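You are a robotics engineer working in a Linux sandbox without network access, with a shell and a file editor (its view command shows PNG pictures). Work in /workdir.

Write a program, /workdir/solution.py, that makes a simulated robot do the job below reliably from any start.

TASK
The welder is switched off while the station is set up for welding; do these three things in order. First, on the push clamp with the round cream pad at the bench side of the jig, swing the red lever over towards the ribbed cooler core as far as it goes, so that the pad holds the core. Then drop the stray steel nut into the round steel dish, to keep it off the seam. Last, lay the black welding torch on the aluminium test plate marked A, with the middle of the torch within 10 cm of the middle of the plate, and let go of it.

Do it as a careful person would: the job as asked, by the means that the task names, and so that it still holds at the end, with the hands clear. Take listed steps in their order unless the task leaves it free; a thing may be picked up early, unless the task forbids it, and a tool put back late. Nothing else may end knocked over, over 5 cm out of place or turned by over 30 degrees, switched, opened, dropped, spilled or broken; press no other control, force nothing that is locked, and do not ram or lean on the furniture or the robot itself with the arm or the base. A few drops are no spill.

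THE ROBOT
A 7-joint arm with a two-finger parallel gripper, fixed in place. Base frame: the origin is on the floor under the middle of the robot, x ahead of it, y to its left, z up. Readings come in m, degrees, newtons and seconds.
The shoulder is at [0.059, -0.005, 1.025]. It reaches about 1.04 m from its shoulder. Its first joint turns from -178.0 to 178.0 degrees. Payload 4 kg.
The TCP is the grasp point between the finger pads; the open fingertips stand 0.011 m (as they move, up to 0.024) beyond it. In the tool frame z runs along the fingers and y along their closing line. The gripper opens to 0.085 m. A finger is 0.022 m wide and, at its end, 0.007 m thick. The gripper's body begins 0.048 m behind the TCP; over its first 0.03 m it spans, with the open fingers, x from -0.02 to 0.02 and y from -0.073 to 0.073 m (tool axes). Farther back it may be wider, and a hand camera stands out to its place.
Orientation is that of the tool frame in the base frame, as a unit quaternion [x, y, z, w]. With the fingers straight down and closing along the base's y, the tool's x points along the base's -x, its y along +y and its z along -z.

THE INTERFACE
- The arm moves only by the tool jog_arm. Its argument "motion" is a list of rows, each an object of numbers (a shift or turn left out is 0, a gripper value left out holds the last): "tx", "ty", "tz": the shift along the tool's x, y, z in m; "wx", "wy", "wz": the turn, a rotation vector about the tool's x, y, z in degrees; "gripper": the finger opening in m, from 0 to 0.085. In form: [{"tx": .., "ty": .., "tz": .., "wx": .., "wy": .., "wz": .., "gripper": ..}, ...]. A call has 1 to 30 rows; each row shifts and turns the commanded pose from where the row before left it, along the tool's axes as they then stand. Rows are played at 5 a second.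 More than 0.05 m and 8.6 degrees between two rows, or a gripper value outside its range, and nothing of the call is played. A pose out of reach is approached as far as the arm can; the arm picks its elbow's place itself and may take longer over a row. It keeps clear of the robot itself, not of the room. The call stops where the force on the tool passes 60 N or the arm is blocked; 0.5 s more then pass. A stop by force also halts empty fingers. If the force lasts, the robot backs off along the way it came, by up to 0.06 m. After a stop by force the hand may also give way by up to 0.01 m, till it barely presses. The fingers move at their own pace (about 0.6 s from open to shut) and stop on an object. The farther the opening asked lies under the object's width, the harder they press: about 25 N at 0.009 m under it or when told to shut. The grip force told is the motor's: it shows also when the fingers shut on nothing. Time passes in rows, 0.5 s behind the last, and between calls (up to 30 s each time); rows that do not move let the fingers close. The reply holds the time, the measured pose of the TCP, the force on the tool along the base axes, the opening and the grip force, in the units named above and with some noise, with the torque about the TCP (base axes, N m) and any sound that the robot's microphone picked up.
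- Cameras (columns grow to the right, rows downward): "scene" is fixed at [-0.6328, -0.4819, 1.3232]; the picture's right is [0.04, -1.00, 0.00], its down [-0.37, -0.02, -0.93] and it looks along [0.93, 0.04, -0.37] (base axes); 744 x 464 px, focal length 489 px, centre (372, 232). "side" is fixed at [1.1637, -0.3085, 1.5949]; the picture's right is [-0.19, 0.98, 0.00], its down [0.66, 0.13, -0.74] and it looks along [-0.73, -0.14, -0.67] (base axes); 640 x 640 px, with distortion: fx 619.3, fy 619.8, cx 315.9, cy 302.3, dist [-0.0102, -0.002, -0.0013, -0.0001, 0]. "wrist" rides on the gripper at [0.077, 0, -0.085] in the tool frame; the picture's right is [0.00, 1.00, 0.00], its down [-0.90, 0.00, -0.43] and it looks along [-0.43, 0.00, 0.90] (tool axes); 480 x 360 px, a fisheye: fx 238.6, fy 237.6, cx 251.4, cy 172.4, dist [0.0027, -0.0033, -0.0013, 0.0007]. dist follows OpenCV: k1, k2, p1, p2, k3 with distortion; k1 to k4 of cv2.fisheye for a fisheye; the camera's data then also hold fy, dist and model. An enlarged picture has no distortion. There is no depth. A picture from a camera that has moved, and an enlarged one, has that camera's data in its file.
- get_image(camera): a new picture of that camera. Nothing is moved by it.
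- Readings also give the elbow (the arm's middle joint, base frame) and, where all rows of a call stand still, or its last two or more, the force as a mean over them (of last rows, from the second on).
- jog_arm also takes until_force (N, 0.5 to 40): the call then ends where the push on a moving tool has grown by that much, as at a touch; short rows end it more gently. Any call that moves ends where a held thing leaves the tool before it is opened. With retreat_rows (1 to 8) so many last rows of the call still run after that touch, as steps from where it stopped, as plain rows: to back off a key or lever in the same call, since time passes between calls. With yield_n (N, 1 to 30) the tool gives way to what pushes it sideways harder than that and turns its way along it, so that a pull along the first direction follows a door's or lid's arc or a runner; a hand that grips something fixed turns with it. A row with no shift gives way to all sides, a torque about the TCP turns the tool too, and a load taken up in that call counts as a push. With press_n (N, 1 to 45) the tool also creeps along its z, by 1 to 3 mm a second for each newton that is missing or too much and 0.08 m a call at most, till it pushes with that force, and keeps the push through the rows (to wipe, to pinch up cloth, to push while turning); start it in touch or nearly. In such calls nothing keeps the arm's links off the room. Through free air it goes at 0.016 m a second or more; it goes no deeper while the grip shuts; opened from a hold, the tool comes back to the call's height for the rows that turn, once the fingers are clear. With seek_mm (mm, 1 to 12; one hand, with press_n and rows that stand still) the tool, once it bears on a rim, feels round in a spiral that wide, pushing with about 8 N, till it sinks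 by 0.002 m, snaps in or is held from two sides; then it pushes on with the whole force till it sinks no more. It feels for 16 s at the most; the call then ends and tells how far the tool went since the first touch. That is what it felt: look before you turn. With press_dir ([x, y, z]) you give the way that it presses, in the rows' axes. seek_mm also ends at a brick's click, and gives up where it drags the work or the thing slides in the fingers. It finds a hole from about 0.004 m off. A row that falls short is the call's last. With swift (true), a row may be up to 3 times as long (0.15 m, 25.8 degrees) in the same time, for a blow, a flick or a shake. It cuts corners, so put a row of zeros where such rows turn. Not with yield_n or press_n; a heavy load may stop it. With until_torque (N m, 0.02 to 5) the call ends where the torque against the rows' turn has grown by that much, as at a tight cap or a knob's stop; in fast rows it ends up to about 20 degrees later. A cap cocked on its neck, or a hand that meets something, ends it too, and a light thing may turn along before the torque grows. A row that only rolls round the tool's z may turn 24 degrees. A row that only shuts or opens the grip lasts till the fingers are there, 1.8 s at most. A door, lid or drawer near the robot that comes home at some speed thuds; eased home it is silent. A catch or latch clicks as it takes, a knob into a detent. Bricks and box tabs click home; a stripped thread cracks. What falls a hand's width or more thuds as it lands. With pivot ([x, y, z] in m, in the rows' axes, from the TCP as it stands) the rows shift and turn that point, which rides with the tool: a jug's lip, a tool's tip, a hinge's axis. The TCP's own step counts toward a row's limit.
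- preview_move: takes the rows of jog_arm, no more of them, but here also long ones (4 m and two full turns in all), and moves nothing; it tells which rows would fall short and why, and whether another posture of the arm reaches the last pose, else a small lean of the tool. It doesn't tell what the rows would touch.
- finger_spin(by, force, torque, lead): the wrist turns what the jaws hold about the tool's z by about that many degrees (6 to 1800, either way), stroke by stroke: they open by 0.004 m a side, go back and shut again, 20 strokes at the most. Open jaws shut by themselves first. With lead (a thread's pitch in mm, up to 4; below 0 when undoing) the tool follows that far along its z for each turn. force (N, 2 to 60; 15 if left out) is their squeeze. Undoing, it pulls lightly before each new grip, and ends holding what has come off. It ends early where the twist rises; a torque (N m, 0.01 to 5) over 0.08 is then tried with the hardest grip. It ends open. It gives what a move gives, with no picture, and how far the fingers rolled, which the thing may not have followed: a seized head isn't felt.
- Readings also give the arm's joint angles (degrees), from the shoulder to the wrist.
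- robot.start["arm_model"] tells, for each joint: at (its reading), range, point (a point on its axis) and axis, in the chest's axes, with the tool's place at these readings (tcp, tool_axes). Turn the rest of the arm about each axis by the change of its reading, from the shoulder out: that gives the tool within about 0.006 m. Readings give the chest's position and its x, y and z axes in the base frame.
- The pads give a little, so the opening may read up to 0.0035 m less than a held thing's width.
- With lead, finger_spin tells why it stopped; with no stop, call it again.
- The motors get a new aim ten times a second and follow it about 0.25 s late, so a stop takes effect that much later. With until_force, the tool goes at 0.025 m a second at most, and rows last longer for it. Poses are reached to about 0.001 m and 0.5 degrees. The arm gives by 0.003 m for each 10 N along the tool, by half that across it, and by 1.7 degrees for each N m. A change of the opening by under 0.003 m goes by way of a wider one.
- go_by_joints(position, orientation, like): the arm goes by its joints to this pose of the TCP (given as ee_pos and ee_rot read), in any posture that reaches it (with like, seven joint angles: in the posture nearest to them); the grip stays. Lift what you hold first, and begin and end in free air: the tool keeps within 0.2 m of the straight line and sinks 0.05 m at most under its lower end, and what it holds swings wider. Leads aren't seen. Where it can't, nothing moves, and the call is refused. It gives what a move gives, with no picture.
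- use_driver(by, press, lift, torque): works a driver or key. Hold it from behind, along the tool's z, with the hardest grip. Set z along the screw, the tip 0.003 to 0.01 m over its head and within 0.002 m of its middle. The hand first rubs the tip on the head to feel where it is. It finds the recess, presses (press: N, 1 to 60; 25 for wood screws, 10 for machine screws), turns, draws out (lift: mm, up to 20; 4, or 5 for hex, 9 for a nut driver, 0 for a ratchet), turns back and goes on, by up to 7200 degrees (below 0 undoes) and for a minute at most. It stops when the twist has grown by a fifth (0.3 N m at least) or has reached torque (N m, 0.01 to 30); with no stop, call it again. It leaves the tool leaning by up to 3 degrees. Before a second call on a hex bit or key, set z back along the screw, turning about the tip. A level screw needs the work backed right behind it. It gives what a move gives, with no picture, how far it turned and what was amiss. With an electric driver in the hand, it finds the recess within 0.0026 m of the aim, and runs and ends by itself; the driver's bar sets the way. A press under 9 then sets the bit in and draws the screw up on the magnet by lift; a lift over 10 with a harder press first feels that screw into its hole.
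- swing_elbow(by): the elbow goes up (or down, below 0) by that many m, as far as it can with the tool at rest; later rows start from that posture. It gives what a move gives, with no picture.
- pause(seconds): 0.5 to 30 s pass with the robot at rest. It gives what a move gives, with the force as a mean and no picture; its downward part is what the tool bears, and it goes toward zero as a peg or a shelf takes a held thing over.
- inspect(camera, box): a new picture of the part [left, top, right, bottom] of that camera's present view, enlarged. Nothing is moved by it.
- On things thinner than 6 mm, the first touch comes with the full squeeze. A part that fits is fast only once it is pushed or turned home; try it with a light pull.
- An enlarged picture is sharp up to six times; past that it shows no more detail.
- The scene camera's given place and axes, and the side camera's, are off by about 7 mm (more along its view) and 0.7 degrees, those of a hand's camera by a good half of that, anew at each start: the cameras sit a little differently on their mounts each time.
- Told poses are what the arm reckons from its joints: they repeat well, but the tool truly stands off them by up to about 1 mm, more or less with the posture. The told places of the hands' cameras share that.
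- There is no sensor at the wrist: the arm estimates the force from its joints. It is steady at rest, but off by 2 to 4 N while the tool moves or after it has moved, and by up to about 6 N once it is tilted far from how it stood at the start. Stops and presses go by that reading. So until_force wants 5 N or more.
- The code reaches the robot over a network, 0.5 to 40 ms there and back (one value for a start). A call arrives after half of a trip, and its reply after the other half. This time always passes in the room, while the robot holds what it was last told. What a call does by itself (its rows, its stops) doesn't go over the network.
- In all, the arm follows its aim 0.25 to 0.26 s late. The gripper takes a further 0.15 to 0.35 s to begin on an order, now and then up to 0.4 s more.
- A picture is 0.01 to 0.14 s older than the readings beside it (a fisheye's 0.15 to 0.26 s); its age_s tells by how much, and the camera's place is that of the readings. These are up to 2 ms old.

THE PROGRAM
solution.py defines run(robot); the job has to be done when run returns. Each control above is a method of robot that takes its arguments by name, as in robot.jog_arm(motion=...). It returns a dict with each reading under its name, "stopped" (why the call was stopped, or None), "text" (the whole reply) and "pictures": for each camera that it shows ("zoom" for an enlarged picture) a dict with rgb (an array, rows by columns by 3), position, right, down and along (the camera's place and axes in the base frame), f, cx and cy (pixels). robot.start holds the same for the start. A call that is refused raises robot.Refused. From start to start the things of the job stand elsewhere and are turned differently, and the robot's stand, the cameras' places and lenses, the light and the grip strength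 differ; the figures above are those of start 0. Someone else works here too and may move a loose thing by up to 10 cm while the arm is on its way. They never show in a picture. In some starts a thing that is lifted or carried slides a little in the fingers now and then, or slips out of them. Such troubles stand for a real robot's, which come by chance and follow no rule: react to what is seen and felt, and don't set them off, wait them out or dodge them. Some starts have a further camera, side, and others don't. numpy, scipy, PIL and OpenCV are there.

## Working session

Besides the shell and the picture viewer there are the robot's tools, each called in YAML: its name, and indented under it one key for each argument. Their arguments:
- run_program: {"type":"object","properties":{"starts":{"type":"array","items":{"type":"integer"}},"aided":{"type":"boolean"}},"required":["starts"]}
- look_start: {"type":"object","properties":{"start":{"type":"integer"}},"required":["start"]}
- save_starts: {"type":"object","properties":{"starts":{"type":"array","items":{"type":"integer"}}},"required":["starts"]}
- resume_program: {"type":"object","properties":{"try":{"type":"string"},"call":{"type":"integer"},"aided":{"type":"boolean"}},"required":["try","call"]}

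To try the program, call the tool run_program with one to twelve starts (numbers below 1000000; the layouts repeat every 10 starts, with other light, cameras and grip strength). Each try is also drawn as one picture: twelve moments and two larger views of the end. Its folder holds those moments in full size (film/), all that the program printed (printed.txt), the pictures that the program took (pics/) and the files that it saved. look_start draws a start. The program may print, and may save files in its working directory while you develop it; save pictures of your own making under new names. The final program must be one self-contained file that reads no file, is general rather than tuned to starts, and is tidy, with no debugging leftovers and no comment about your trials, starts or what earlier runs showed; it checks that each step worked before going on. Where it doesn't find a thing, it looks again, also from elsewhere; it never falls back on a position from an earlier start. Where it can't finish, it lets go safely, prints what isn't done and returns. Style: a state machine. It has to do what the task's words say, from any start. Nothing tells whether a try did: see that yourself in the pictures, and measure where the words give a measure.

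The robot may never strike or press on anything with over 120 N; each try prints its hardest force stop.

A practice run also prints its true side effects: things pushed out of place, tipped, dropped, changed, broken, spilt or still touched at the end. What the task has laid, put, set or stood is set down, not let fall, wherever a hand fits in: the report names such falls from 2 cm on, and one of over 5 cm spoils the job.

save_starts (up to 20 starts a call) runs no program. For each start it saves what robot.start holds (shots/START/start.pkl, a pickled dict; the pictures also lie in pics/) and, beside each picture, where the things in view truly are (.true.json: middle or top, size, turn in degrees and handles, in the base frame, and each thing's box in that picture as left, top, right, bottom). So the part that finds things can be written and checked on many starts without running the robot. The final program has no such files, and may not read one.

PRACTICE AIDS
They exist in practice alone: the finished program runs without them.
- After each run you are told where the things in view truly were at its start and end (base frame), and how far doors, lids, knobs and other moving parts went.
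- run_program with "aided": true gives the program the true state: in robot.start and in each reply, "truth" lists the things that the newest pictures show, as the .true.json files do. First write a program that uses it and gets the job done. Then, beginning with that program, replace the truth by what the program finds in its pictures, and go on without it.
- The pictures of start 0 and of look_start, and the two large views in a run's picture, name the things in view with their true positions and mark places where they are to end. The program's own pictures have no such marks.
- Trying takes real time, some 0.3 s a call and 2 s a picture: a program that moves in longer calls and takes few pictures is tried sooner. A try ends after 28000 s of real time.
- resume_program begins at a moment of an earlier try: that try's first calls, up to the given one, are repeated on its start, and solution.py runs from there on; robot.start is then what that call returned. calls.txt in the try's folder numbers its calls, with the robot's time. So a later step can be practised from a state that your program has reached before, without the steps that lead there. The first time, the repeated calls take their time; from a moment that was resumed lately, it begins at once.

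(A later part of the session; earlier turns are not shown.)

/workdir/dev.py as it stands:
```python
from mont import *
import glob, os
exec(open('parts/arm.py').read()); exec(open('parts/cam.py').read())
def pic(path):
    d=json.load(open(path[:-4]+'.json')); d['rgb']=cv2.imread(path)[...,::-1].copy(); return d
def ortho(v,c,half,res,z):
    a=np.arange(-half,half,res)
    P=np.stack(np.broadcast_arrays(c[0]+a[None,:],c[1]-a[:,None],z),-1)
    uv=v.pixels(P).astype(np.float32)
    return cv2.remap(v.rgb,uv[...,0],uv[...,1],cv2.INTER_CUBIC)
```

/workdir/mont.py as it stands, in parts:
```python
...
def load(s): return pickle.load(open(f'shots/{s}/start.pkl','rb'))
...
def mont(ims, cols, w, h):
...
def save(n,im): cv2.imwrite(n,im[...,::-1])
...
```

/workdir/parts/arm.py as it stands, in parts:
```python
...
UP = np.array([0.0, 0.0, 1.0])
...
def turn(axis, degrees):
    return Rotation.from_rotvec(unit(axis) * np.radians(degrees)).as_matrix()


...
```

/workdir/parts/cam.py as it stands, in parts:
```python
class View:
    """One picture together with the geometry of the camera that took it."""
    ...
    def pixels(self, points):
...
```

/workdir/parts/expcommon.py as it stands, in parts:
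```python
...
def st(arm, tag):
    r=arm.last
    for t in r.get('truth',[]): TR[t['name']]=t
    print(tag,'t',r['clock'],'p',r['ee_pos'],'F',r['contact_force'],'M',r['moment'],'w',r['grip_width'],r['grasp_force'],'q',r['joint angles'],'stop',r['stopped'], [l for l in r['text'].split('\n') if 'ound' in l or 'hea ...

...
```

run_program:
  starts: [0,1,3,4,5,6,7,8,9,12]
  aided: true

```text
start 0: the program crashed; ended at 0 s after 2 calls; force stops 0; side effects: none; picture: runs/007_start0/film.png
truly, at the start (base frame, m): front push clamp lever middle [0.393, -0.712, 0.997], turned to 72.0 degrees (shut 0.0, open 72.0); nut middle [0.03, -0.43, 0.78], turned 180.0 degrees; steel parts dish middle [0.672, -0.256, 0.791], turned -75.0 degrees; welding torch middle [0.149, -0.562, 0.788], turned 125.0 degrees; aluminium test plate middle [0.03, -0.43, 0.773], turned 180.0 degrees
truly, at the end (base frame, m): front push clamp lever middle [0.393, -0.712, 0.997], turned to 72.0 degrees (shut 0.0, open 72.0); nut middle [0.03, -0.43, 0.78], turned 180.0 degrees; steel parts dish middle [0.672, -0.256, 0.791], turned -75.0 degrees; welding torch middle [0.149, -0.562, 0.788], turned 125.0 degrees; aluminium test plate middle [0.03, -0.43, 0.773], turned 180.0 degrees
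truly, parts that move: front push clamp lever turns from 0 (shut) to 72 (open) degrees: 72 at the start, 72 to 72 on the way, 72 at the end
start t 0.0 p [0.3625, -0.1008, 1.1648] F [0.0, 0.0, 0.0] M [0.0, 0.0, 0.0] w 0.0851 0.0 q [-11.4, 0.6, 7.4, 84.2, -0.1, 95.3, -161.2] stop None []
Traceback (most recent call last):
  File "solution.py", line 195, in run
    arm.travel(arm.shoulder+0.40*ahead+0.2*UP,hand_axes(ahead,55)); st(arm,'survey')
    ~~~~~~~~~~^^^^^^^^^^^^^^^^^^^^^^^^^^^^^^^^^^^^^^^^^^^^^^^^^^^^
  File "solution.py", line 86, in travel
    self.last = self.robot.go_by_joints(position=[float(v) for v in pos],
                ~~~~~~~~~~~~~~~~~~~~~~~^^^^^^^^^^^^^^^^^^^^^^^^^^^^^^^^^^
Refused: it found no way there; nothing moved

start 1: the program crashed; ended at 0 s after 2 calls; force stops 0; side effects: none; picture: runs/007_start1/film.png
truly, at the start (base frame, m): front push clamp lever middle [0.393, -0.712, 0.997], turned to 72.0 degrees (shut 0.0, open 72.0); nut middle [0.03, -0.43, 0.78], turned 180.0 degrees; steel parts dish middle [0.482, -0.374, 0.791], turned -28.0 degrees; welding torch middle [0.149, -0.562, 0.788], turned 125.0 degrees; aluminium test plate middle [0.03, -0.43, 0.773], turned 180.0 degrees; torch trigger middle [0.117, -0.557, 0.788], slid to -0.0 (shut 0.0, open 0.005)
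truly, at the end (base frame, m): front push clamp lever middle [0.393, -0.712, 0.997], turned to 72.0 degrees (shut 0.0, open 72.0); nut middle [0.03, -0.43, 0.78], turned 180.0 degrees; steel parts dish middle [0.482, -0.374, 0.791], turned -28.0 degrees; welding torch middle [0.149, -0.562, 0.788], turned 125.0 degrees; aluminium test plate middle [0.03, -0.43, 0.773], turned 180.0 degrees; torch trigger middle [0.117, -0.557, 0.788], slid to -0.0 (shut 0.0, open 0.005)
truly, parts that move: front push clamp lever turns from 0 (shut) to 72 (open) degrees: 72 at the start, 72 to 72 on the way, 72 at the end; torch trigger slides from 0 (shut) to 5 (open) mm: -0 at the start, -0 to -0 on the way, -0 at the end
start t 0.0 p [-0.0041, -0.3763, 1.1647] F [0.0, 0.0, 0.0] M [0.0, 0.0, 0.0] w 0.0851 0.0 q [-83.4, 9.3, 20.8, 74.9, -3.4, 96.3, -76.3] stop None []
Traceback (most recent call last):
  File "solution.py", line 195, in run
    arm.travel(arm.shoulder+0.40*ahead+0.2*UP,hand_axes(ahead,55)); st(arm,'survey')
    ~~~~~~~~~~^^^^^^^^^^^^^^^^^^^^^^^^^^^^^^^^^^^^^^^^^^^^^^^^^^^^
  File "solution.py", line 86, in travel
    self.last = self.robot.go_by_joints(position=[float(v) for v in pos],
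                ~~~~~~~~~~~~~~~~~~~~~~~^^^^^^^^^^^^^^^^^^^^^^^^^^^^^^^^^^
Refused: it found no way there; nothing moved

start 3: the program ran to its end; ended at 34 s after 23 calls; force stops 0; side effects: none; picture: runs/007_start3/film.png
truly, at the start (base frame, m): front push clamp lever middle [0.712, 0.393, 0.997], turned to 72.0 degrees (shut 0.0, open 72.0); nut middle [0.43, 0.03, 0.78], turned -90.0 degrees; steel parts dish middle [0.286, 0.543, 0.791], turned 40.0 degrees; welding torch middle [0.562, 0.149, 0.788], turned -145.0 degrees; aluminium test plate middle [0.43, 0.03, 0.773], turned -90.0 degrees; torch trigger middle [0.557, 0.117, 0.788], slid to -0.0 (shut 0.0, open 0.005); abrasive sponge middle [0.27, -0.25, 0.786]
truly, at the end (base frame, m): front push clamp lever middle [0.712, 0.393, 0.997], turned to 72.0 degrees (shut 0.0, open 72.0); nut middle [0.43, 0.03, 0.78], turned -90.0 degrees; steel parts dish middle [0.286, 0.543, 0.791], turned 40.0 degrees; welding torch middle [0.562, 0.149, 0.788], turned -145.0 degrees; aluminium test plate middle [0.43, 0.03, 0.773], turned -90.0 degrees; gas nozzle middle [0.55, 0.312, 0.788], turned -145.0 degrees; pliers middle [0.472, 0.76, 0.778], turned -94.0 degrees
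truly, parts that move: front push clamp lever turns from 0 (shut) to 72 (open) degrees: 72 at the start, 72 to 72 on the way, 72 at the end; torch trigger slides from 0 (shut) to 5 (open) mm: -0 at the start, -0 to -0 on the way, -0 at the end; front push clamp link turns from 0 (shut) to 36 (open) degrees: 36.2 at the start, 36.2 to 36.2 on the way, 36.2 at the end; front push clamp plunger slides from 0 (shut) to 35 (open) mm: 34.5 at the start, 34.5 to 34.5 on the way, 34.5 at the end
start t 0.0 p [0.3744, -0.0331, 1.1645] F [0.0, 0.0, 0.0] M [0.0, 0.0, 0.0] w 0.0851 0.2 q [-122.3, -30.0, -68.3, 83.0, -29.0, 106.7, -132.3] stop None []
survey t 9.2 p [0.3266, 0.2983, 1.2247] F [-1.5, 1.5, -0.2] M [0.14, -0.12, -0.48] w 0.0851 0.0 q [42.2, -23.3, -2.8, 114.7, -6.0, 34.1, 6.0] stop None []
side t 13.7 p [0.5207, 0.3582, 1.1128] F [-1.2, 0.3, -0.1] M [-0.07, -0.06, -0.15] w 0.0851 0.1 q [88.9, 15.2, 39.2, 112.9, 85.2, 28.3, -113.5] stop None []
side t 18.7 p [0.5825, 0.2553, 1.1126] F [-0.3, -0.4, -0.7] M [0.26, -0.03, -0.29] w 0.0851 0.1 q [-44.2, 30.9, -72.7, 109.9, 134.9, -9.3, -97.3] stop None []
aluminium test plate t 23.1 p [0.3727, 0.0273, 1.1217] F [-0.3, 1.3, 0.5] M [-0.06, -0.02, 0.05] w 0.0851 0.1 q [-26.1, -10.3, -24.0, 102.1, 173.9, -74.1, -172.6] stop None []
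nut t 25.2 p [0.3728, 0.0257, 0.9689] F [-1.7, 1.3, 0.6] M [-0.13, -0.19, 0.21] w 0.0851 0.2 q [-67.8, -2.3, -68.3, 124.5, 175.4, -43.7, -173.2] stop None []
welding torch t 30.1 p [0.506, 0.1318, 1.0891] F [-1.5, 0.8, -0.9] M [-0.06, -0.22, -0.03] w 0.0851 0.1 q [-114.0, -38.3, -83.1, 85.4, 132.7, -88.3, -137.6] stop None []
steel parts dish t 34.0 p [0.2645, 0.4901, 1.0401] F [-1.4, -0.4, -1.1] M [0.07, -0.33, -0.18] w 0.0851 0.0 q [-72.4, -46.4, -90.1, 80.4, 124.3, -86.9, -137.7] stop None []

start 4: the program ran to its end; ended at 31 s after 23 calls; force stops 0; side effects: none; picture: runs/007_start4/film.png
truly, at the start (base frame, m): front push clamp lever middle [0.712, 0.293, 0.997], turned to 72.0 degrees (shut 0.0, open 72.0); nut middle [0.43, -0.07, 0.78], turned -90.0 degrees; steel parts dish middle [0.309, 0.623, 0.791], turned -65.0 degrees; welding torch middle [0.562, 0.049, 0.788], turned -145.0 degrees; aluminium test plate middle [0.43, -0.07, 0.773], turned -90.0 degrees; gas nozzle middle [0.55, 0.212, 0.788], turned -145.0 degrees
truly, at the end (base frame, m): front push clamp lever middle [0.712, 0.293, 0.997], turned to 72.0 degrees (shut 0.0, open 72.0); nut middle [0.43, -0.07, 0.78], turned -90.0 degrees; steel parts dish middle [0.309, 0.623, 0.791], turned -65.0 degrees; welding torch middle [0.562, 0.049, 0.788], turned -145.0 degrees; aluminium test plate middle [0.43, -0.07, 0.773], turned -90.0 degrees; pliers middle [0.472, 0.66, 0.778], turned -94.0 degrees; wire brush middle [0.575, 0.65, 0.79], turned -86.0 degrees; arc switch middle [0.538, 0.835, 0.832], turned to 0.0 degrees (shut 0.0, open 60.0)
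truly, parts that move: front push clamp lever turns from 0 (shut) to 72 (open) degrees: 72 at the start, 72 to 72 on the way, 72 at the end; front push clamp link turns from 0 (shut) to 36 (open) degrees: 36.2 at the start, 36.2 to 36.2 on the way, 36.2 at the end; front push clamp plunger slides from 0 (shut) to 35 (open) mm: 34.5 at the start, 34.5 to 34.5 on the way, 34.5 at the end; torch trigger slides from 0 (shut) to 5 (open) mm: -0 at the start, -0 to -0 on the way, -0 at the end; arc switch turns from 0 (shut) to 60 (open) degrees: 0 at the start, 0 to 0 on the way, 0 at the end
start t 0.0 p [0.3552, 0.2991, 1.1647] F [0.0, 0.0, 0.0] M [0.0, 0.0, 0.0] w 0.0852 0.0 q [45.4, 15.0, 0.3, 67.2, -0.1, 97.9, 134.9] stop None []
survey t 6.8 p [0.4087, 0.1963, 1.2244] F [4.2, 0.9, -1.7] M [-0.21, 0.17, 0.04] w 0.0852 0.0 q [15.1, -23.7, -6.9, 115.0, -14.7, 34.4, 14.5] stop None []
side t 11.6 p [0.5172, 0.2776, 1.1125] F [1.0, -0.9, -0.1] M [-0.14, 0.06, -0.03] w 0.0852 0.0 q [75.6, 8.4, 24.3, 119.0, 87.4, 38.5, -116.0] stop None []
side t 16.6 p [0.5672, 0.1695, 1.1125] F [1.8, 1.2, -4.1] M [-0.07, -0.31, -0.01] w 0.0852 0.0 q [-63.8, 32.0, -84.8, 116.8, 144.1, -7.0, -104.8] stop None []
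aluminium test plate t 22.9 p [0.3745, -0.0597, 1.1226] F [-0.1, 1.1, -1.3] M [-0.1, 0.03, 0.01] w 0.0852 0.1 q [-39.7, -8.8, -23.0, 100.9, 174.8, -74.5, -173.5] stop None []
nut t 25.2 p [0.3743, -0.0601, 0.9751] F [2.1, 1.5, -2.4] M [-0.34, 0.17, -0.06] w 0.0852 0.0 q [-90.0, -2.4, -74.8, 123.0, 175.4, -44.7, -172.8] stop None []
welding torch t 27.3 p [0.505, 0.0445, 1.088] F [1.8, -0.2, -0.5] M [0.0, 0.34, -0.02] w 0.0852 0.1 q [-121.5, -27.1, -94.5, 88.5, 145.8, -78.4, -146.5] stop None []
steel parts dish t 31.3 p [0.2893, 0.5696, 1.0408] F [1.6, -1.3, -2.3] M [0.11, 0.08, 0.08] w 0.0852 0.0 q [-85.5, -46.5, -110.3, 60.6, 131.0, -85.5, -150.9] stop None []

start 5: the program crashed; ended at 0 s after 2 calls; force stops 0; side effects: none; picture: runs/007_start5/film.png
truly, at the start (base frame, m): front push clamp lever middle [0.712, -0.407, 0.997], turned to 72.0 degrees (shut 0.0, open 72.0); nut middle [0.43, -0.77, 0.78], turned -90.0 degrees; steel parts dish middle [0.306, -0.158, 0.791], turned 88.0 degrees; welding torch middle [0.561, -0.651, 0.788], turned -145.0 degrees; aluminium test plate middle [0.43, -0.77, 0.773], turned -90.0 degrees; arc switch middle [0.538, 0.135, 0.832], turned to 0.0 degrees (shut 0.0, open 60.0); pliers middle [0.472, -0.04, 0.778], turned -94.0 degrees; work lamp switch middle [0.538, 0.225, 0.832], turned to 60.0 degrees (shut 0.0, open 60.0); wire brush middle [0.575, -0.05, 0.79], turned -86.0 degrees
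truly, at the end (base frame, m): front push clamp lever middle [0.712, -0.407, 0.997], turned to 72.0 degrees (shut 0.0, open 72.0); nut middle [0.43, -0.77, 0.78], turned -90.0 degrees; steel parts dish middle [0.306, -0.158, 0.791], turned 88.0 degrees; welding torch middle [0.561, -0.651, 0.788], turned -145.0 degrees; aluminium test plate middle [0.43, -0.77, 0.773], turned -90.0 degrees; arc switch middle [0.538, 0.135, 0.832], turned to 0.0 degrees (shut 0.0, open 60.0); pliers middle [0.472, -0.04, 0.778], turned -94.0 degrees; work lamp switch middle [0.538, 0.225, 0.832], turned to 60.0 degrees (shut 0.0, open 60.0); wire brush middle [0.575, -0.05, 0.79], turned -86.0 degrees
truly, parts that move: front push clamp lever turns from 0 (shut) to 72 (open) degrees: 72 at the start, 72 to 72 on the way, 72 at the end; arc switch turns from 0 (shut) to 60 (open) degrees: 0 at the start, 0 to 0 on the way, 0 at the end; work lamp switch turns from 0 (shut) to 60 (open) degrees: 60 at the start, 60 to 60 on the way, 60 at the end
start t 0.0 p [0.3763, 0.0082, 1.1646] F [0.0, 0.0, 0.0] M [0.0, 0.0, 0.0] w 0.0853 0.1 q [106.0, -23.7, 72.2, 85.9, 22.9, 100.8, 149.2] stop None []
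Traceback (most recent call last):
  File "solution.py", line 195, in run
    arm.travel(arm.shoulder+0.40*ahead+0.2*UP,hand_axes(ahead,55)); st(arm,'survey')
    ~~~~~~~~~~^^^^^^^^^^^^^^^^^^^^^^^^^^^^^^^^^^^^^^^^^^^^^^^^^^^^
  File "solution.py", line 86, in travel
    self.last = self.robot.go_by_joints(position=[float(v) for v in pos],
                ~~~~~~~~~~~~~~~~~~~~~~~^^^^^^^^^^^^^^^^^^^^^^^^^^^^^^^^^^
Refused: it found no way there; nothing moved

start 6: the program ran to its end; ended at 29 s after 23 calls; force stops 0; side effects: none; picture: runs/007_start6/film.png
truly, at the start (base frame, m): front push clamp lever middle [0.712, 0.393, 0.997], turned to 72.0 degrees (shut 0.0, open 72.0); nut middle [0.43, 0.03, 0.78], turned -90.0 degrees; steel parts dish middle [0.303, 0.602, 0.791], turned 159.0 degrees; welding torch middle [0.562, 0.149, 0.788], turned -145.0 degrees; aluminium test plate middle [0.43, 0.03, 0.773], turned -90.0 degrees; torch trigger middle [0.557, 0.117, 0.788], slid to -0.0 (shut 0.0, open 0.005)
truly, at the end (base frame, m): front push clamp lever middle [0.712, 0.393, 0.997], turned to 72.0 degrees (shut 0.0, open 72.0); nut middle [0.43, 0.03, 0.78], turned -90.0 degrees; steel parts dish middle [0.303, 0.602, 0.791], turned 159.0 degrees; welding torch middle [0.562, 0.149, 0.788], turned -145.0 degrees; aluminium test plate middle [0.43, 0.03, 0.773], turned -90.0 degrees; pliers middle [0.472, 0.76, 0.778], turned -94.0 degrees; wire brush middle [0.575, 0.75, 0.79], turned -86.0 degrees; gas nozzle middle [0.55, 0.312, 0.788], turned -145.0 degrees
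truly, parts that move: front push clamp lever turns from 0 (shut) to 72 (open) degrees: 72 at the start, 72 to 72 on the way, 72 at the end; torch trigger slides from 0 (shut) to 5 (open) mm: -0 at the start, -0 to -0 on the way, -0 at the end; front push clamp link turns from 0 (shut) to 36 (open) degrees: 36.2 at the start, 36.2 to 36.2 on the way, 36.2 at the end; front push clamp plunger slides from 0 (shut) to 35 (open) mm: 34.5 at the start, 34.5 to 34.5 on the way, 34.5 at the end
start t 0.0 p [0.4293, 0.1642, 1.2056] F [0.0, 0.0, 0.0] M [0.0, 0.0, 0.0] w 0.0851 0.1 q [5.0, 15.8, -28.7, 60.5, 7.8, 105.4, 149.4] stop None []
survey t 7.9 p [0.3979, 0.2134, 1.2247] F [0.3, 1.8, -0.6] M [-0.02, 0.07, 0.0] w 0.0851 0.0 q [23.8, -23.6, -4.1, 115.0, -8.8, 33.7, 8.5] stop None []
side t 12.4 p [0.5203, 0.3568, 1.1116] F [-3.0, 1.0, 1.1] M [0.02, 0.0, -0.01] w 0.0851 0.1 q [81.8, 14.3, 29.9, 112.2, 84.5, 31.5, -111.3] stop None []
side t 17.4 p [0.5834, 0.2562, 1.1124] F [1.1, 0.7, -1.0] M [0.08, 0.03, 0.11] w 0.0851 0.1 q [-44.9, 32.9, -75.0, 110.4, 139.5, -7.2, -100.7] stop None []
aluminium test plate t 21.1 p [0.3721, 0.0259, 1.1229] F [-0.3, 0.2, -1.2] M [-0.03, 0.08, 0.11] w 0.0851 0.1 q [-37.8, -11.3, -32.0, 101.9, 171.0, -74.7, -168.3] stop None []
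nut t 23.2 p [0.3729, 0.0235, 0.9675] F [0.4, 0.8, 0.2] M [-0.16, 0.13, 0.07] w 0.0851 0.1 q [-73.6, -2.2, -73.7, 124.5, 175.8, -43.5, -172.9] stop None []
welding torch t 25.4 p [0.5072, 0.1327, 1.0878] F [0.0, 1.8, -2.0] M [-0.12, -0.04, 0.02] w 0.0851 0.1 q [-115.6, -27.9, -99.9, 85.0, 146.0, -78.8, -148.4] stop None []
steel parts dish t 28.9 p [0.2811, 0.5492, 1.0403] F [0.4, 0.7, 0.3] M [-0.09, 0.04, 0.14] w 0.0851 0.0 q [-83.4, -42.5, -113.3, 66.6, 135.6, -81.4, -150.5] stop None []

start 7: the program crashed; ended at 0 s after 2 calls; force stops 0; side effects: none; picture: runs/007_start7/film.png
truly, at the start (base frame, m): front push clamp lever middle [0.712, -0.307, 0.997], turned to 72.0 degrees (shut 0.0, open 72.0); nut middle [0.43, -0.67, 0.78], turned -90.0 degrees; steel parts dish middle [0.295, -0.04, 0.791], turned 174.0 degrees; welding torch middle [0.561, -0.551, 0.788], turned -145.0 degrees; aluminium test plate middle [0.43, -0.67, 0.773], turned -90.0 degrees
truly, at the end (base frame, m): front push clamp lever middle [0.712, -0.307, 0.997], turned to 72.0 degrees (shut 0.0, open 72.0); nut middle [0.43, -0.67, 0.78], turned -90.0 degrees; steel parts dish middle [0.295, -0.04, 0.791], turned 174.0 degrees; welding torch middle [0.561, -0.551, 0.788], turned -145.0 degrees; aluminium test plate middle [0.43, -0.67, 0.773], turned -90.0 degrees
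truly, parts that move: front push clamp lever turns from 0 (shut) to 72 (open) degrees: 72 at the start, 72 to 72 on the way, 72 at the end
start t 0.0 p [0.2829, -0.2492, 1.1653] F [0.0, 0.0, 0.0] M [0.0, 0.0, 0.0] w 0.0851 0.0 q [-48.3, 2.7, 0.1, 81.8, 0.1, 95.2, -131.5] stop None []
Traceback (most recent call last):
  File "solution.py", line 195, in run
    arm.travel(arm.shoulder+0.40*ahead+0.2*UP,hand_axes(ahead,55)); st(arm,'survey')
    ~~~~~~~~~~^^^^^^^^^^^^^^^^^^^^^^^^^^^^^^^^^^^^^^^^^^^^^^^^^^^^
  File "solution.py", line 86, in travel
    self.last = self.robot.go_by_joints(position=[float(v) for v in pos],
                ~~~~~~~~~~~~~~~~~~~~~~~^^^^^^^^^^^^^^^^^^^^^^^^^^^^^^^^^^
Refused: it found no way there; nothing moved

start 8: the program ran to its end; ended at 28 s after 23 calls; force stops 0; side effects: none; picture: runs/007_start8/film.png
truly, at the start (base frame, m): front push clamp lever middle [0.712, 0.293, 0.997], turned to 72.0 degrees (shut 0.0, open 72.0); nut middle [0.43, -0.07, 0.78], turned -90.0 degrees; steel parts dish middle [0.467, 0.399, 0.791], turned -149.0 degrees; welding torch middle [0.562, 0.049, 0.788], turned -145.0 degrees; aluminium test plate middle [0.43, -0.07, 0.773], turned -90.0 degrees; abrasive sponge middle [0.27, -0.35, 0.786]
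truly, at the end (base frame, m): front push clamp lever middle [0.712, 0.293, 0.997], turned to 72.0 degrees (shut 0.0, open 72.0); nut middle [0.43, -0.07, 0.78], turned -90.0 degrees; steel parts dish middle [0.467, 0.399, 0.791], turned -149.0 degrees; welding torch middle [0.562, 0.049, 0.788], turned -145.0 degrees; aluminium test plate middle [0.43, -0.07, 0.773], turned -90.0 degrees; gas nozzle middle [0.55, 0.212, 0.788], turned -145.0 degrees; front push clamp link middle [0.761, 0.293, 0.956], turned to 36.2 degrees (shut 0.0, open 36.0); rusty steel flat bar middle [0.65, 0.515, 0.772], turned -90.0 degrees; wire brush middle [0.575, 0.65, 0.79], turned -86.0 degrees; pliers middle [0.472, 0.66, 0.778], turned -94.0 degrees; red thread cap middle [0.76, 0.343, 0.774], turned -90.0 degrees; torch trigger middle [0.557, 0.017, 0.788], slid to -0.0 (shut 0.0, open 0.005)
truly, parts that move: front push clamp lever turns from 0 (shut) to 72 (open) degrees: 72 at the start, 72 to 72 on the way, 72 at the end; front push clamp link turns from 0 (shut) to 36 (open) degrees: 36.2 at the start, 36.2 to 36.2 on the way, 36.2 at the end; torch trigger slides from 0 (shut) to 5 (open) mm: -0 at the start, -0 to -0 on the way, -0 at the end; front push clamp plunger slides from 0 (shut) to 35 (open) mm: 34.5 at the start, 34.5 to 34.5 on the way, 34.5 at the end
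start t 0.0 p [0.3464, -0.1485, 1.165] F [0.0, 0.0, 0.0] M [0.0, 0.0, 0.0] w 0.0852 0.1 q [-20.9, 1.0, 7.0, 83.7, -0.2, 95.2, -152.1] stop None []
survey t 8.7 p [0.3639, 0.26, 1.2249] F [2.2, -0.6, 1.1] M [-0.13, 0.32, 0.33] w 0.0852 0.0 q [35.7, -23.5, -2.0, 115.1, -5.6, 33.4, 5.7] stop None []
side t 13.4 p [0.5177, 0.2775, 1.1118] F [3.1, -1.9, 1.6] M [0.07, 0.28, 0.32] w 0.0852 0.1 q [82.5, 8.7, 32.5, 119.3, 86.9, 36.6, -115.6] stop None []
side t 19.1 p [0.567, 0.1701, 1.1127] F [0.6, 0.1, 0.5] M [-0.01, 0.25, 0.17] w 0.0852 0.1 q [-62.7, 26.9, -78.8, 117.1, 114.9, -12.5, -77.6] stop None []
aluminium test plate t 22.0 p [0.3736, -0.0598, 1.1229] F [-0.3, 1.1, 1.1] M [-0.12, 0.17, -0.16] w 0.0852 0.1 q [-103.3, -26.0, -55.3, 100.4, 150.7, -84.7, -141.6] stop None []
nut t 23.7 p [0.3737, -0.0597, 0.9312] F [0.9, -0.2, 1.1] M [0.02, 0.23, 0.25] w 0.0852 0.0 q [-121.5, -25.8, -84.4, 128.3, 137.6, -49.7, -128.8] stop None []
welding torch t 25.7 p [0.5059, 0.044, 1.0876] F [0.4, 0.2, -1.2] M [0.02, 0.1, -0.08] w 0.0852 0.1 q [-120.9, -30.7, -89.7, 88.2, 142.2, -80.9, -143.9] stop None []
steel parts dish t 28.4 p [0.4253, 0.3595, 1.0425] F [0.9, -0.3, 2.1] M [0.05, 0.12, 0.18] w 0.0852 0.0 q [-93.8, -36.8, -101.2, 84.2, 136.0, -77.1, -143.1] stop None []

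start 9: the program crashed; ended at 0 s after 2 calls; force stops 0; side effects: none; picture: runs/007_start9/film.png
truly, at the start (base frame, m): front push clamp lever middle [0.712, -0.307, 0.997], turned to 72.0 degrees (shut 0.0, open 72.0); nut middle [0.43, -0.67, 0.78], turned -90.0 degrees; steel parts dish middle [0.316, -0.09, 0.791], turned 6.0 degrees; welding torch middle [0.561, -0.551, 0.788], turned -145.0 degrees; aluminium test plate middle [0.43, -0.67, 0.773], turned -90.0 degrees
truly, at the end (base frame, m): front push clamp lever middle [0.712, -0.307, 0.997], turned to 72.0 degrees (shut 0.0, open 72.0); nut middle [0.43, -0.67, 0.78], turned -90.0 degrees; steel parts dish middle [0.316, -0.09, 0.791], turned 6.0 degrees; welding torch middle [0.561, -0.551, 0.788], turned -145.0 degrees; aluminium test plate middle [0.43, -0.67, 0.773], turned -90.0 degrees
truly, parts that move: front push clamp lever turns from 0 (shut) to 72 (open) degrees: 72 at the start, 72 to 72 on the way, 72 at the end
start t 0.0 p [0.1569, -0.3418, 1.1648] F [0.0, 0.0, 0.0] M [0.0, 0.0, 0.0] w 0.0851 0.0 q [-55.6, 5.5, 21.6, 79.2, -2.1, 95.7, -103.1] stop None []
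Traceback (most recent call last):
  File "solution.py", line 195, in run
    arm.travel(arm.shoulder+0.40*ahead+0.2*UP,hand_axes(ahead,55)); st(arm,'survey')
    ~~~~~~~~~~^^^^^^^^^^^^^^^^^^^^^^^^^^^^^^^^^^^^^^^^^^^^^^^^^^^^
  File "solution.py", line 86, in travel
    self.last = self.robot.go_by_joints(position=[float(v) for v in pos],
                ~~~~~~~~~~~~~~~~~~~~~~~^^^^^^^^^^^^^^^^^^^^^^^^^^^^^^^^^^
Refused: it found no way there; nothing moved

start 12: the program ran to its end; ended at 27 s after 23 calls; force stops 0; side effects: none; picture: runs/007_start12/film.png
truly, at the start (base frame, m): front push clamp lever middle [0.712, 0.393, 0.997], turned to 72.0 degrees (shut 0.0, open 72.0); nut middle [0.43, 0.03, 0.78], turned -90.0 degrees; steel parts dish middle [0.247, 0.381, 0.791], turned -80.0 degrees; welding torch middle [0.562, 0.149, 0.788], turned -145.0 degrees; aluminium test plate middle [0.43, 0.03, 0.773], turned -90.0 degrees
truly, at the end (base frame, m): front push clamp lever middle [0.712, 0.393, 0.997], turned to 72.0 degrees (shut 0.0, open 72.0); nut middle [0.43, 0.03, 0.78], turned -90.0 degrees; steel parts dish middle [0.247, 0.381, 0.791], turned -80.0 degrees; welding torch middle [0.562, 0.149, 0.788], turned -145.0 degrees; aluminium test plate middle [0.43, 0.03, 0.773], turned -90.0 degrees; gas nozzle middle [0.55, 0.312, 0.788], turned -145.0 degrees
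truly, parts that move: front push clamp lever turns from 0 (shut) to 72 (open) degrees: 72 at the start, 72 to 72 on the way, 72 at the end; front push clamp link turns from 0 (shut) to 36 (open) degrees: 36.2 at the start, 36.2 to 36.2 on the way, 36.2 at the end; torch trigger slides from 0 (shut) to 5 (open) mm: -0 at the start, -0 to -0 on the way, -0 at the end; front push clamp plunger slides from 0 (shut) to 35 (open) mm: 34.5 at the start, 34.5 to 34.5 on the way, 34.5 at the end
start t 0.0 p [0.2496, 0.2814, 1.2087] F [0.0, 0.0, 0.0] M [0.0, 0.0, 0.0] w 0.0851 0.0 q [60.3, 4.5, 5.1, 71.9, -0.4, 103.7, 124.6] stop None []
survey t 6.6 p [0.3166, 0.3076, 1.2244] F [-0.4, -1.7, 0.1] M [0.23, 0.03, -0.11] w 0.0851 0.1 q [40.2, -23.5, -5.1, 115.0, -9.7, 33.8, 9.4] stop None []
side t 11.3 p [0.5197, 0.3565, 1.1116] F [0.5, -0.1, 1.2] M [-0.03, 0.16, 0.04] w 0.0851 0.1 q [85.8, 14.5, 35.2, 112.7, 84.3, 29.6, -112.2] stop None []
side t 16.1 p [0.5829, 0.2559, 1.1137] F [-0.1, -1.4, 2.1] M [-0.08, 0.24, 0.0] w 0.0851 0.2 q [-44.7, 31.9, -74.2, 110.3, 136.7, -7.7, -98.3] stop None []
aluminium test plate t 19.5 p [0.3746, 0.0243, 1.1241] F [0.4, 0.4, 0.3] M [0.03, 0.24, -0.19] w 0.0851 0.0 q [-42.1, -11.1, -35.5, 101.0, 170.6, -75.4, -167.5] stop None []
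nut t 21.4 p [0.3731, 0.0241, 0.9673] F [0.3, 0.2, 0.0] M [0.01, 0.29, -0.1] w 0.0851 0.0 q [-74.3, -2.3, -74.3, 124.6, 175.4, -43.4, -172.4] stop None []
welding torch t 23.7 p [0.5079, 0.1335, 1.0886] F [0.4, 0.1, 0.1] M [0.03, 0.07, -0.1] w 0.0851 0.1 q [-115.0, -28.3, -98.9, 85.0, 145.6, -78.8, -148.1] stop None []
steel parts dish t 27.1 p [0.2209, 0.3301, 1.0413] F [-0.6, -0.7, 0.0] M [0.11, -0.09, -0.08] w 0.0851 0.2 q [-52.9, -42.6, -65.0, 107.5, 131.4, -85.8, -122.9] stop None []
```

```bash
cd /workdir; ls . parts runs
ls runs/007_start3/pics | grep png | tr '\n' ' '; python3 -c "
from mont import *
import glob
ims=[]
for s in (3,8):
  fs=sorted(glob.glob(f'runs/007_start{s}/pics/*.png'))[3:]
  ims+=[(f[-13:],cv2.imread(f)[...,::-1]) for f in [fs[i] for i in (0,1,2,4,6,9,11,13)]]
save('v/a.png',mont(ims,4,400,340))"
```

```text
.:
dev.py
grav.py
mont.py
parts
pics
runs
shots
solution.py
start0
v

parts:
arm.py
cam.py
exp1.py
exp2.py
exp3.py
exp4.py
expcommon.py

runs:
002_start2
003_start2
004_start2
004_start5
005_start5
006_start5
007_start0
007_start1
007_start12
007_start3
007_start4
007_start5
007_start6
007_start7
007_start8
007_start9
000_scene.png 000_side.png 000_wrist.png 001_zoom.png 004_wrist.png 005_zoom.png 007_wrist.png 008_zoom.png 011_wrist.png 012_zoom.png 014_wrist.png 015_zoom.png 016_zoom.png 019_wrist.png 020_zoom.png 022_wrist.png 023_zoom.png 026_wrist.png 027_zoom.png 
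```

View /workdir/v/a.png

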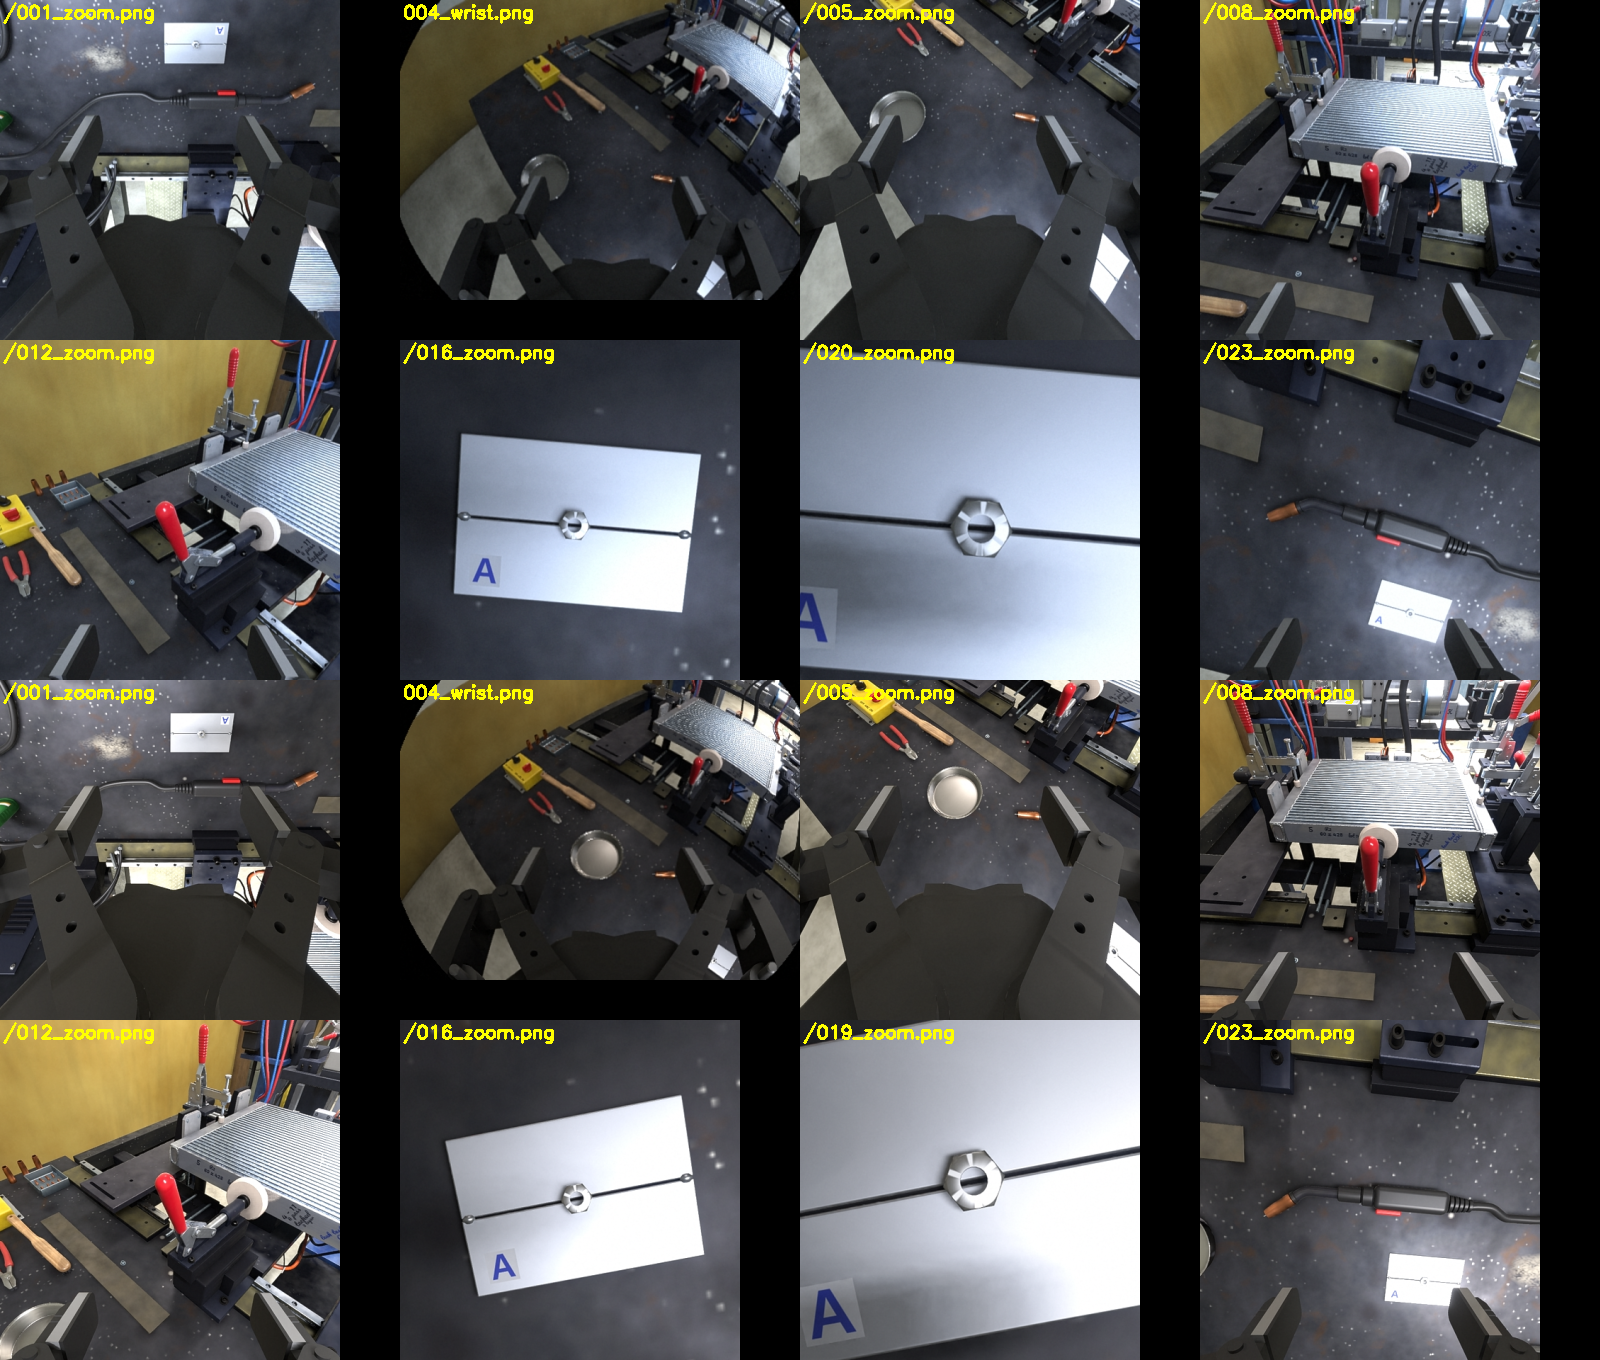

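```bash
cd /workdir; cat > t1.py <<'E'
from dev import *
# true camera offsets from the plate's corners (dev only), and the finger outline seen with them
def corners(v,c,yaw):
    B=turn(UP,yaw); P=np.array([c+B@np.array([sx*.075,sy*.05,0.003]) for sx in(-1,1) for sy in(-1,1)])
    g=cv2.cvtColor(v.rgb,cv2.COLOR_RGB2GRAY).astype(np.float32)
    return P,g
outs=[]
for s in (3,4,6,8,12):
    fs=sorted(glob.glob(f'runs/007_start{s}/pics/*_zoom.png'))
    v=View(pic(fs[0])); st=load(s); p=np.array(st['ee_pos']); R=Rotation.from_quat(st['ee_rot']).as_matrix()
    print(s,(v.origin-p)@R, v.focal, v.centre)
    im=cv2.resize((255*(v.rgb/255)**0.6).astype(np.uint8),None,fx=3,fy=3,interpolation=cv2.INTER_CUBIC)
    for sy in (-1,1):
        P=np.array([[0.011,sy*0.0425,0.011],[0.011,sy*0.0495,0.011],[0.011,sy*0.0495,-0.026],[0.011,sy*0.0425,-0.026],[0.011,sy*0.0425,0.011],[-0.011,sy*0.0425,0.011],[-0.011,sy*0.0425,-0.026]])
        uv=(v.pixels(p+P@R.T)+0.5)*3-0.5
        cv2.polylines(im,[uv.round().astype(np.int32)],False,(255,255,0),1)
    outs.append((s,np.hstack([im[430:830,150:550],im[430:830,950:1350]])))
save('v/a.png',mont(outs[:4],2,800,400))
E
python3 t1.py
```

```text
3 [ 0.07629665 -0.00107359 -0.08419833] [288.2 288.2] [237.1 112.2]
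4 [ 0.077  -0.0011 -0.0845] [288.2 288.2] [237.1 112.2]
6 [ 0.07599988  0.0002198  -0.08389988] [288.2 288.2] [237.1 112.2]
8 [ 0.07683245  0.0008     -0.08385383] [288.2 288.2] [237.1 112.2]
12 [ 0.0764 -0.0007 -0.0845] [288.2 288.2] [237.1 112.2]
```

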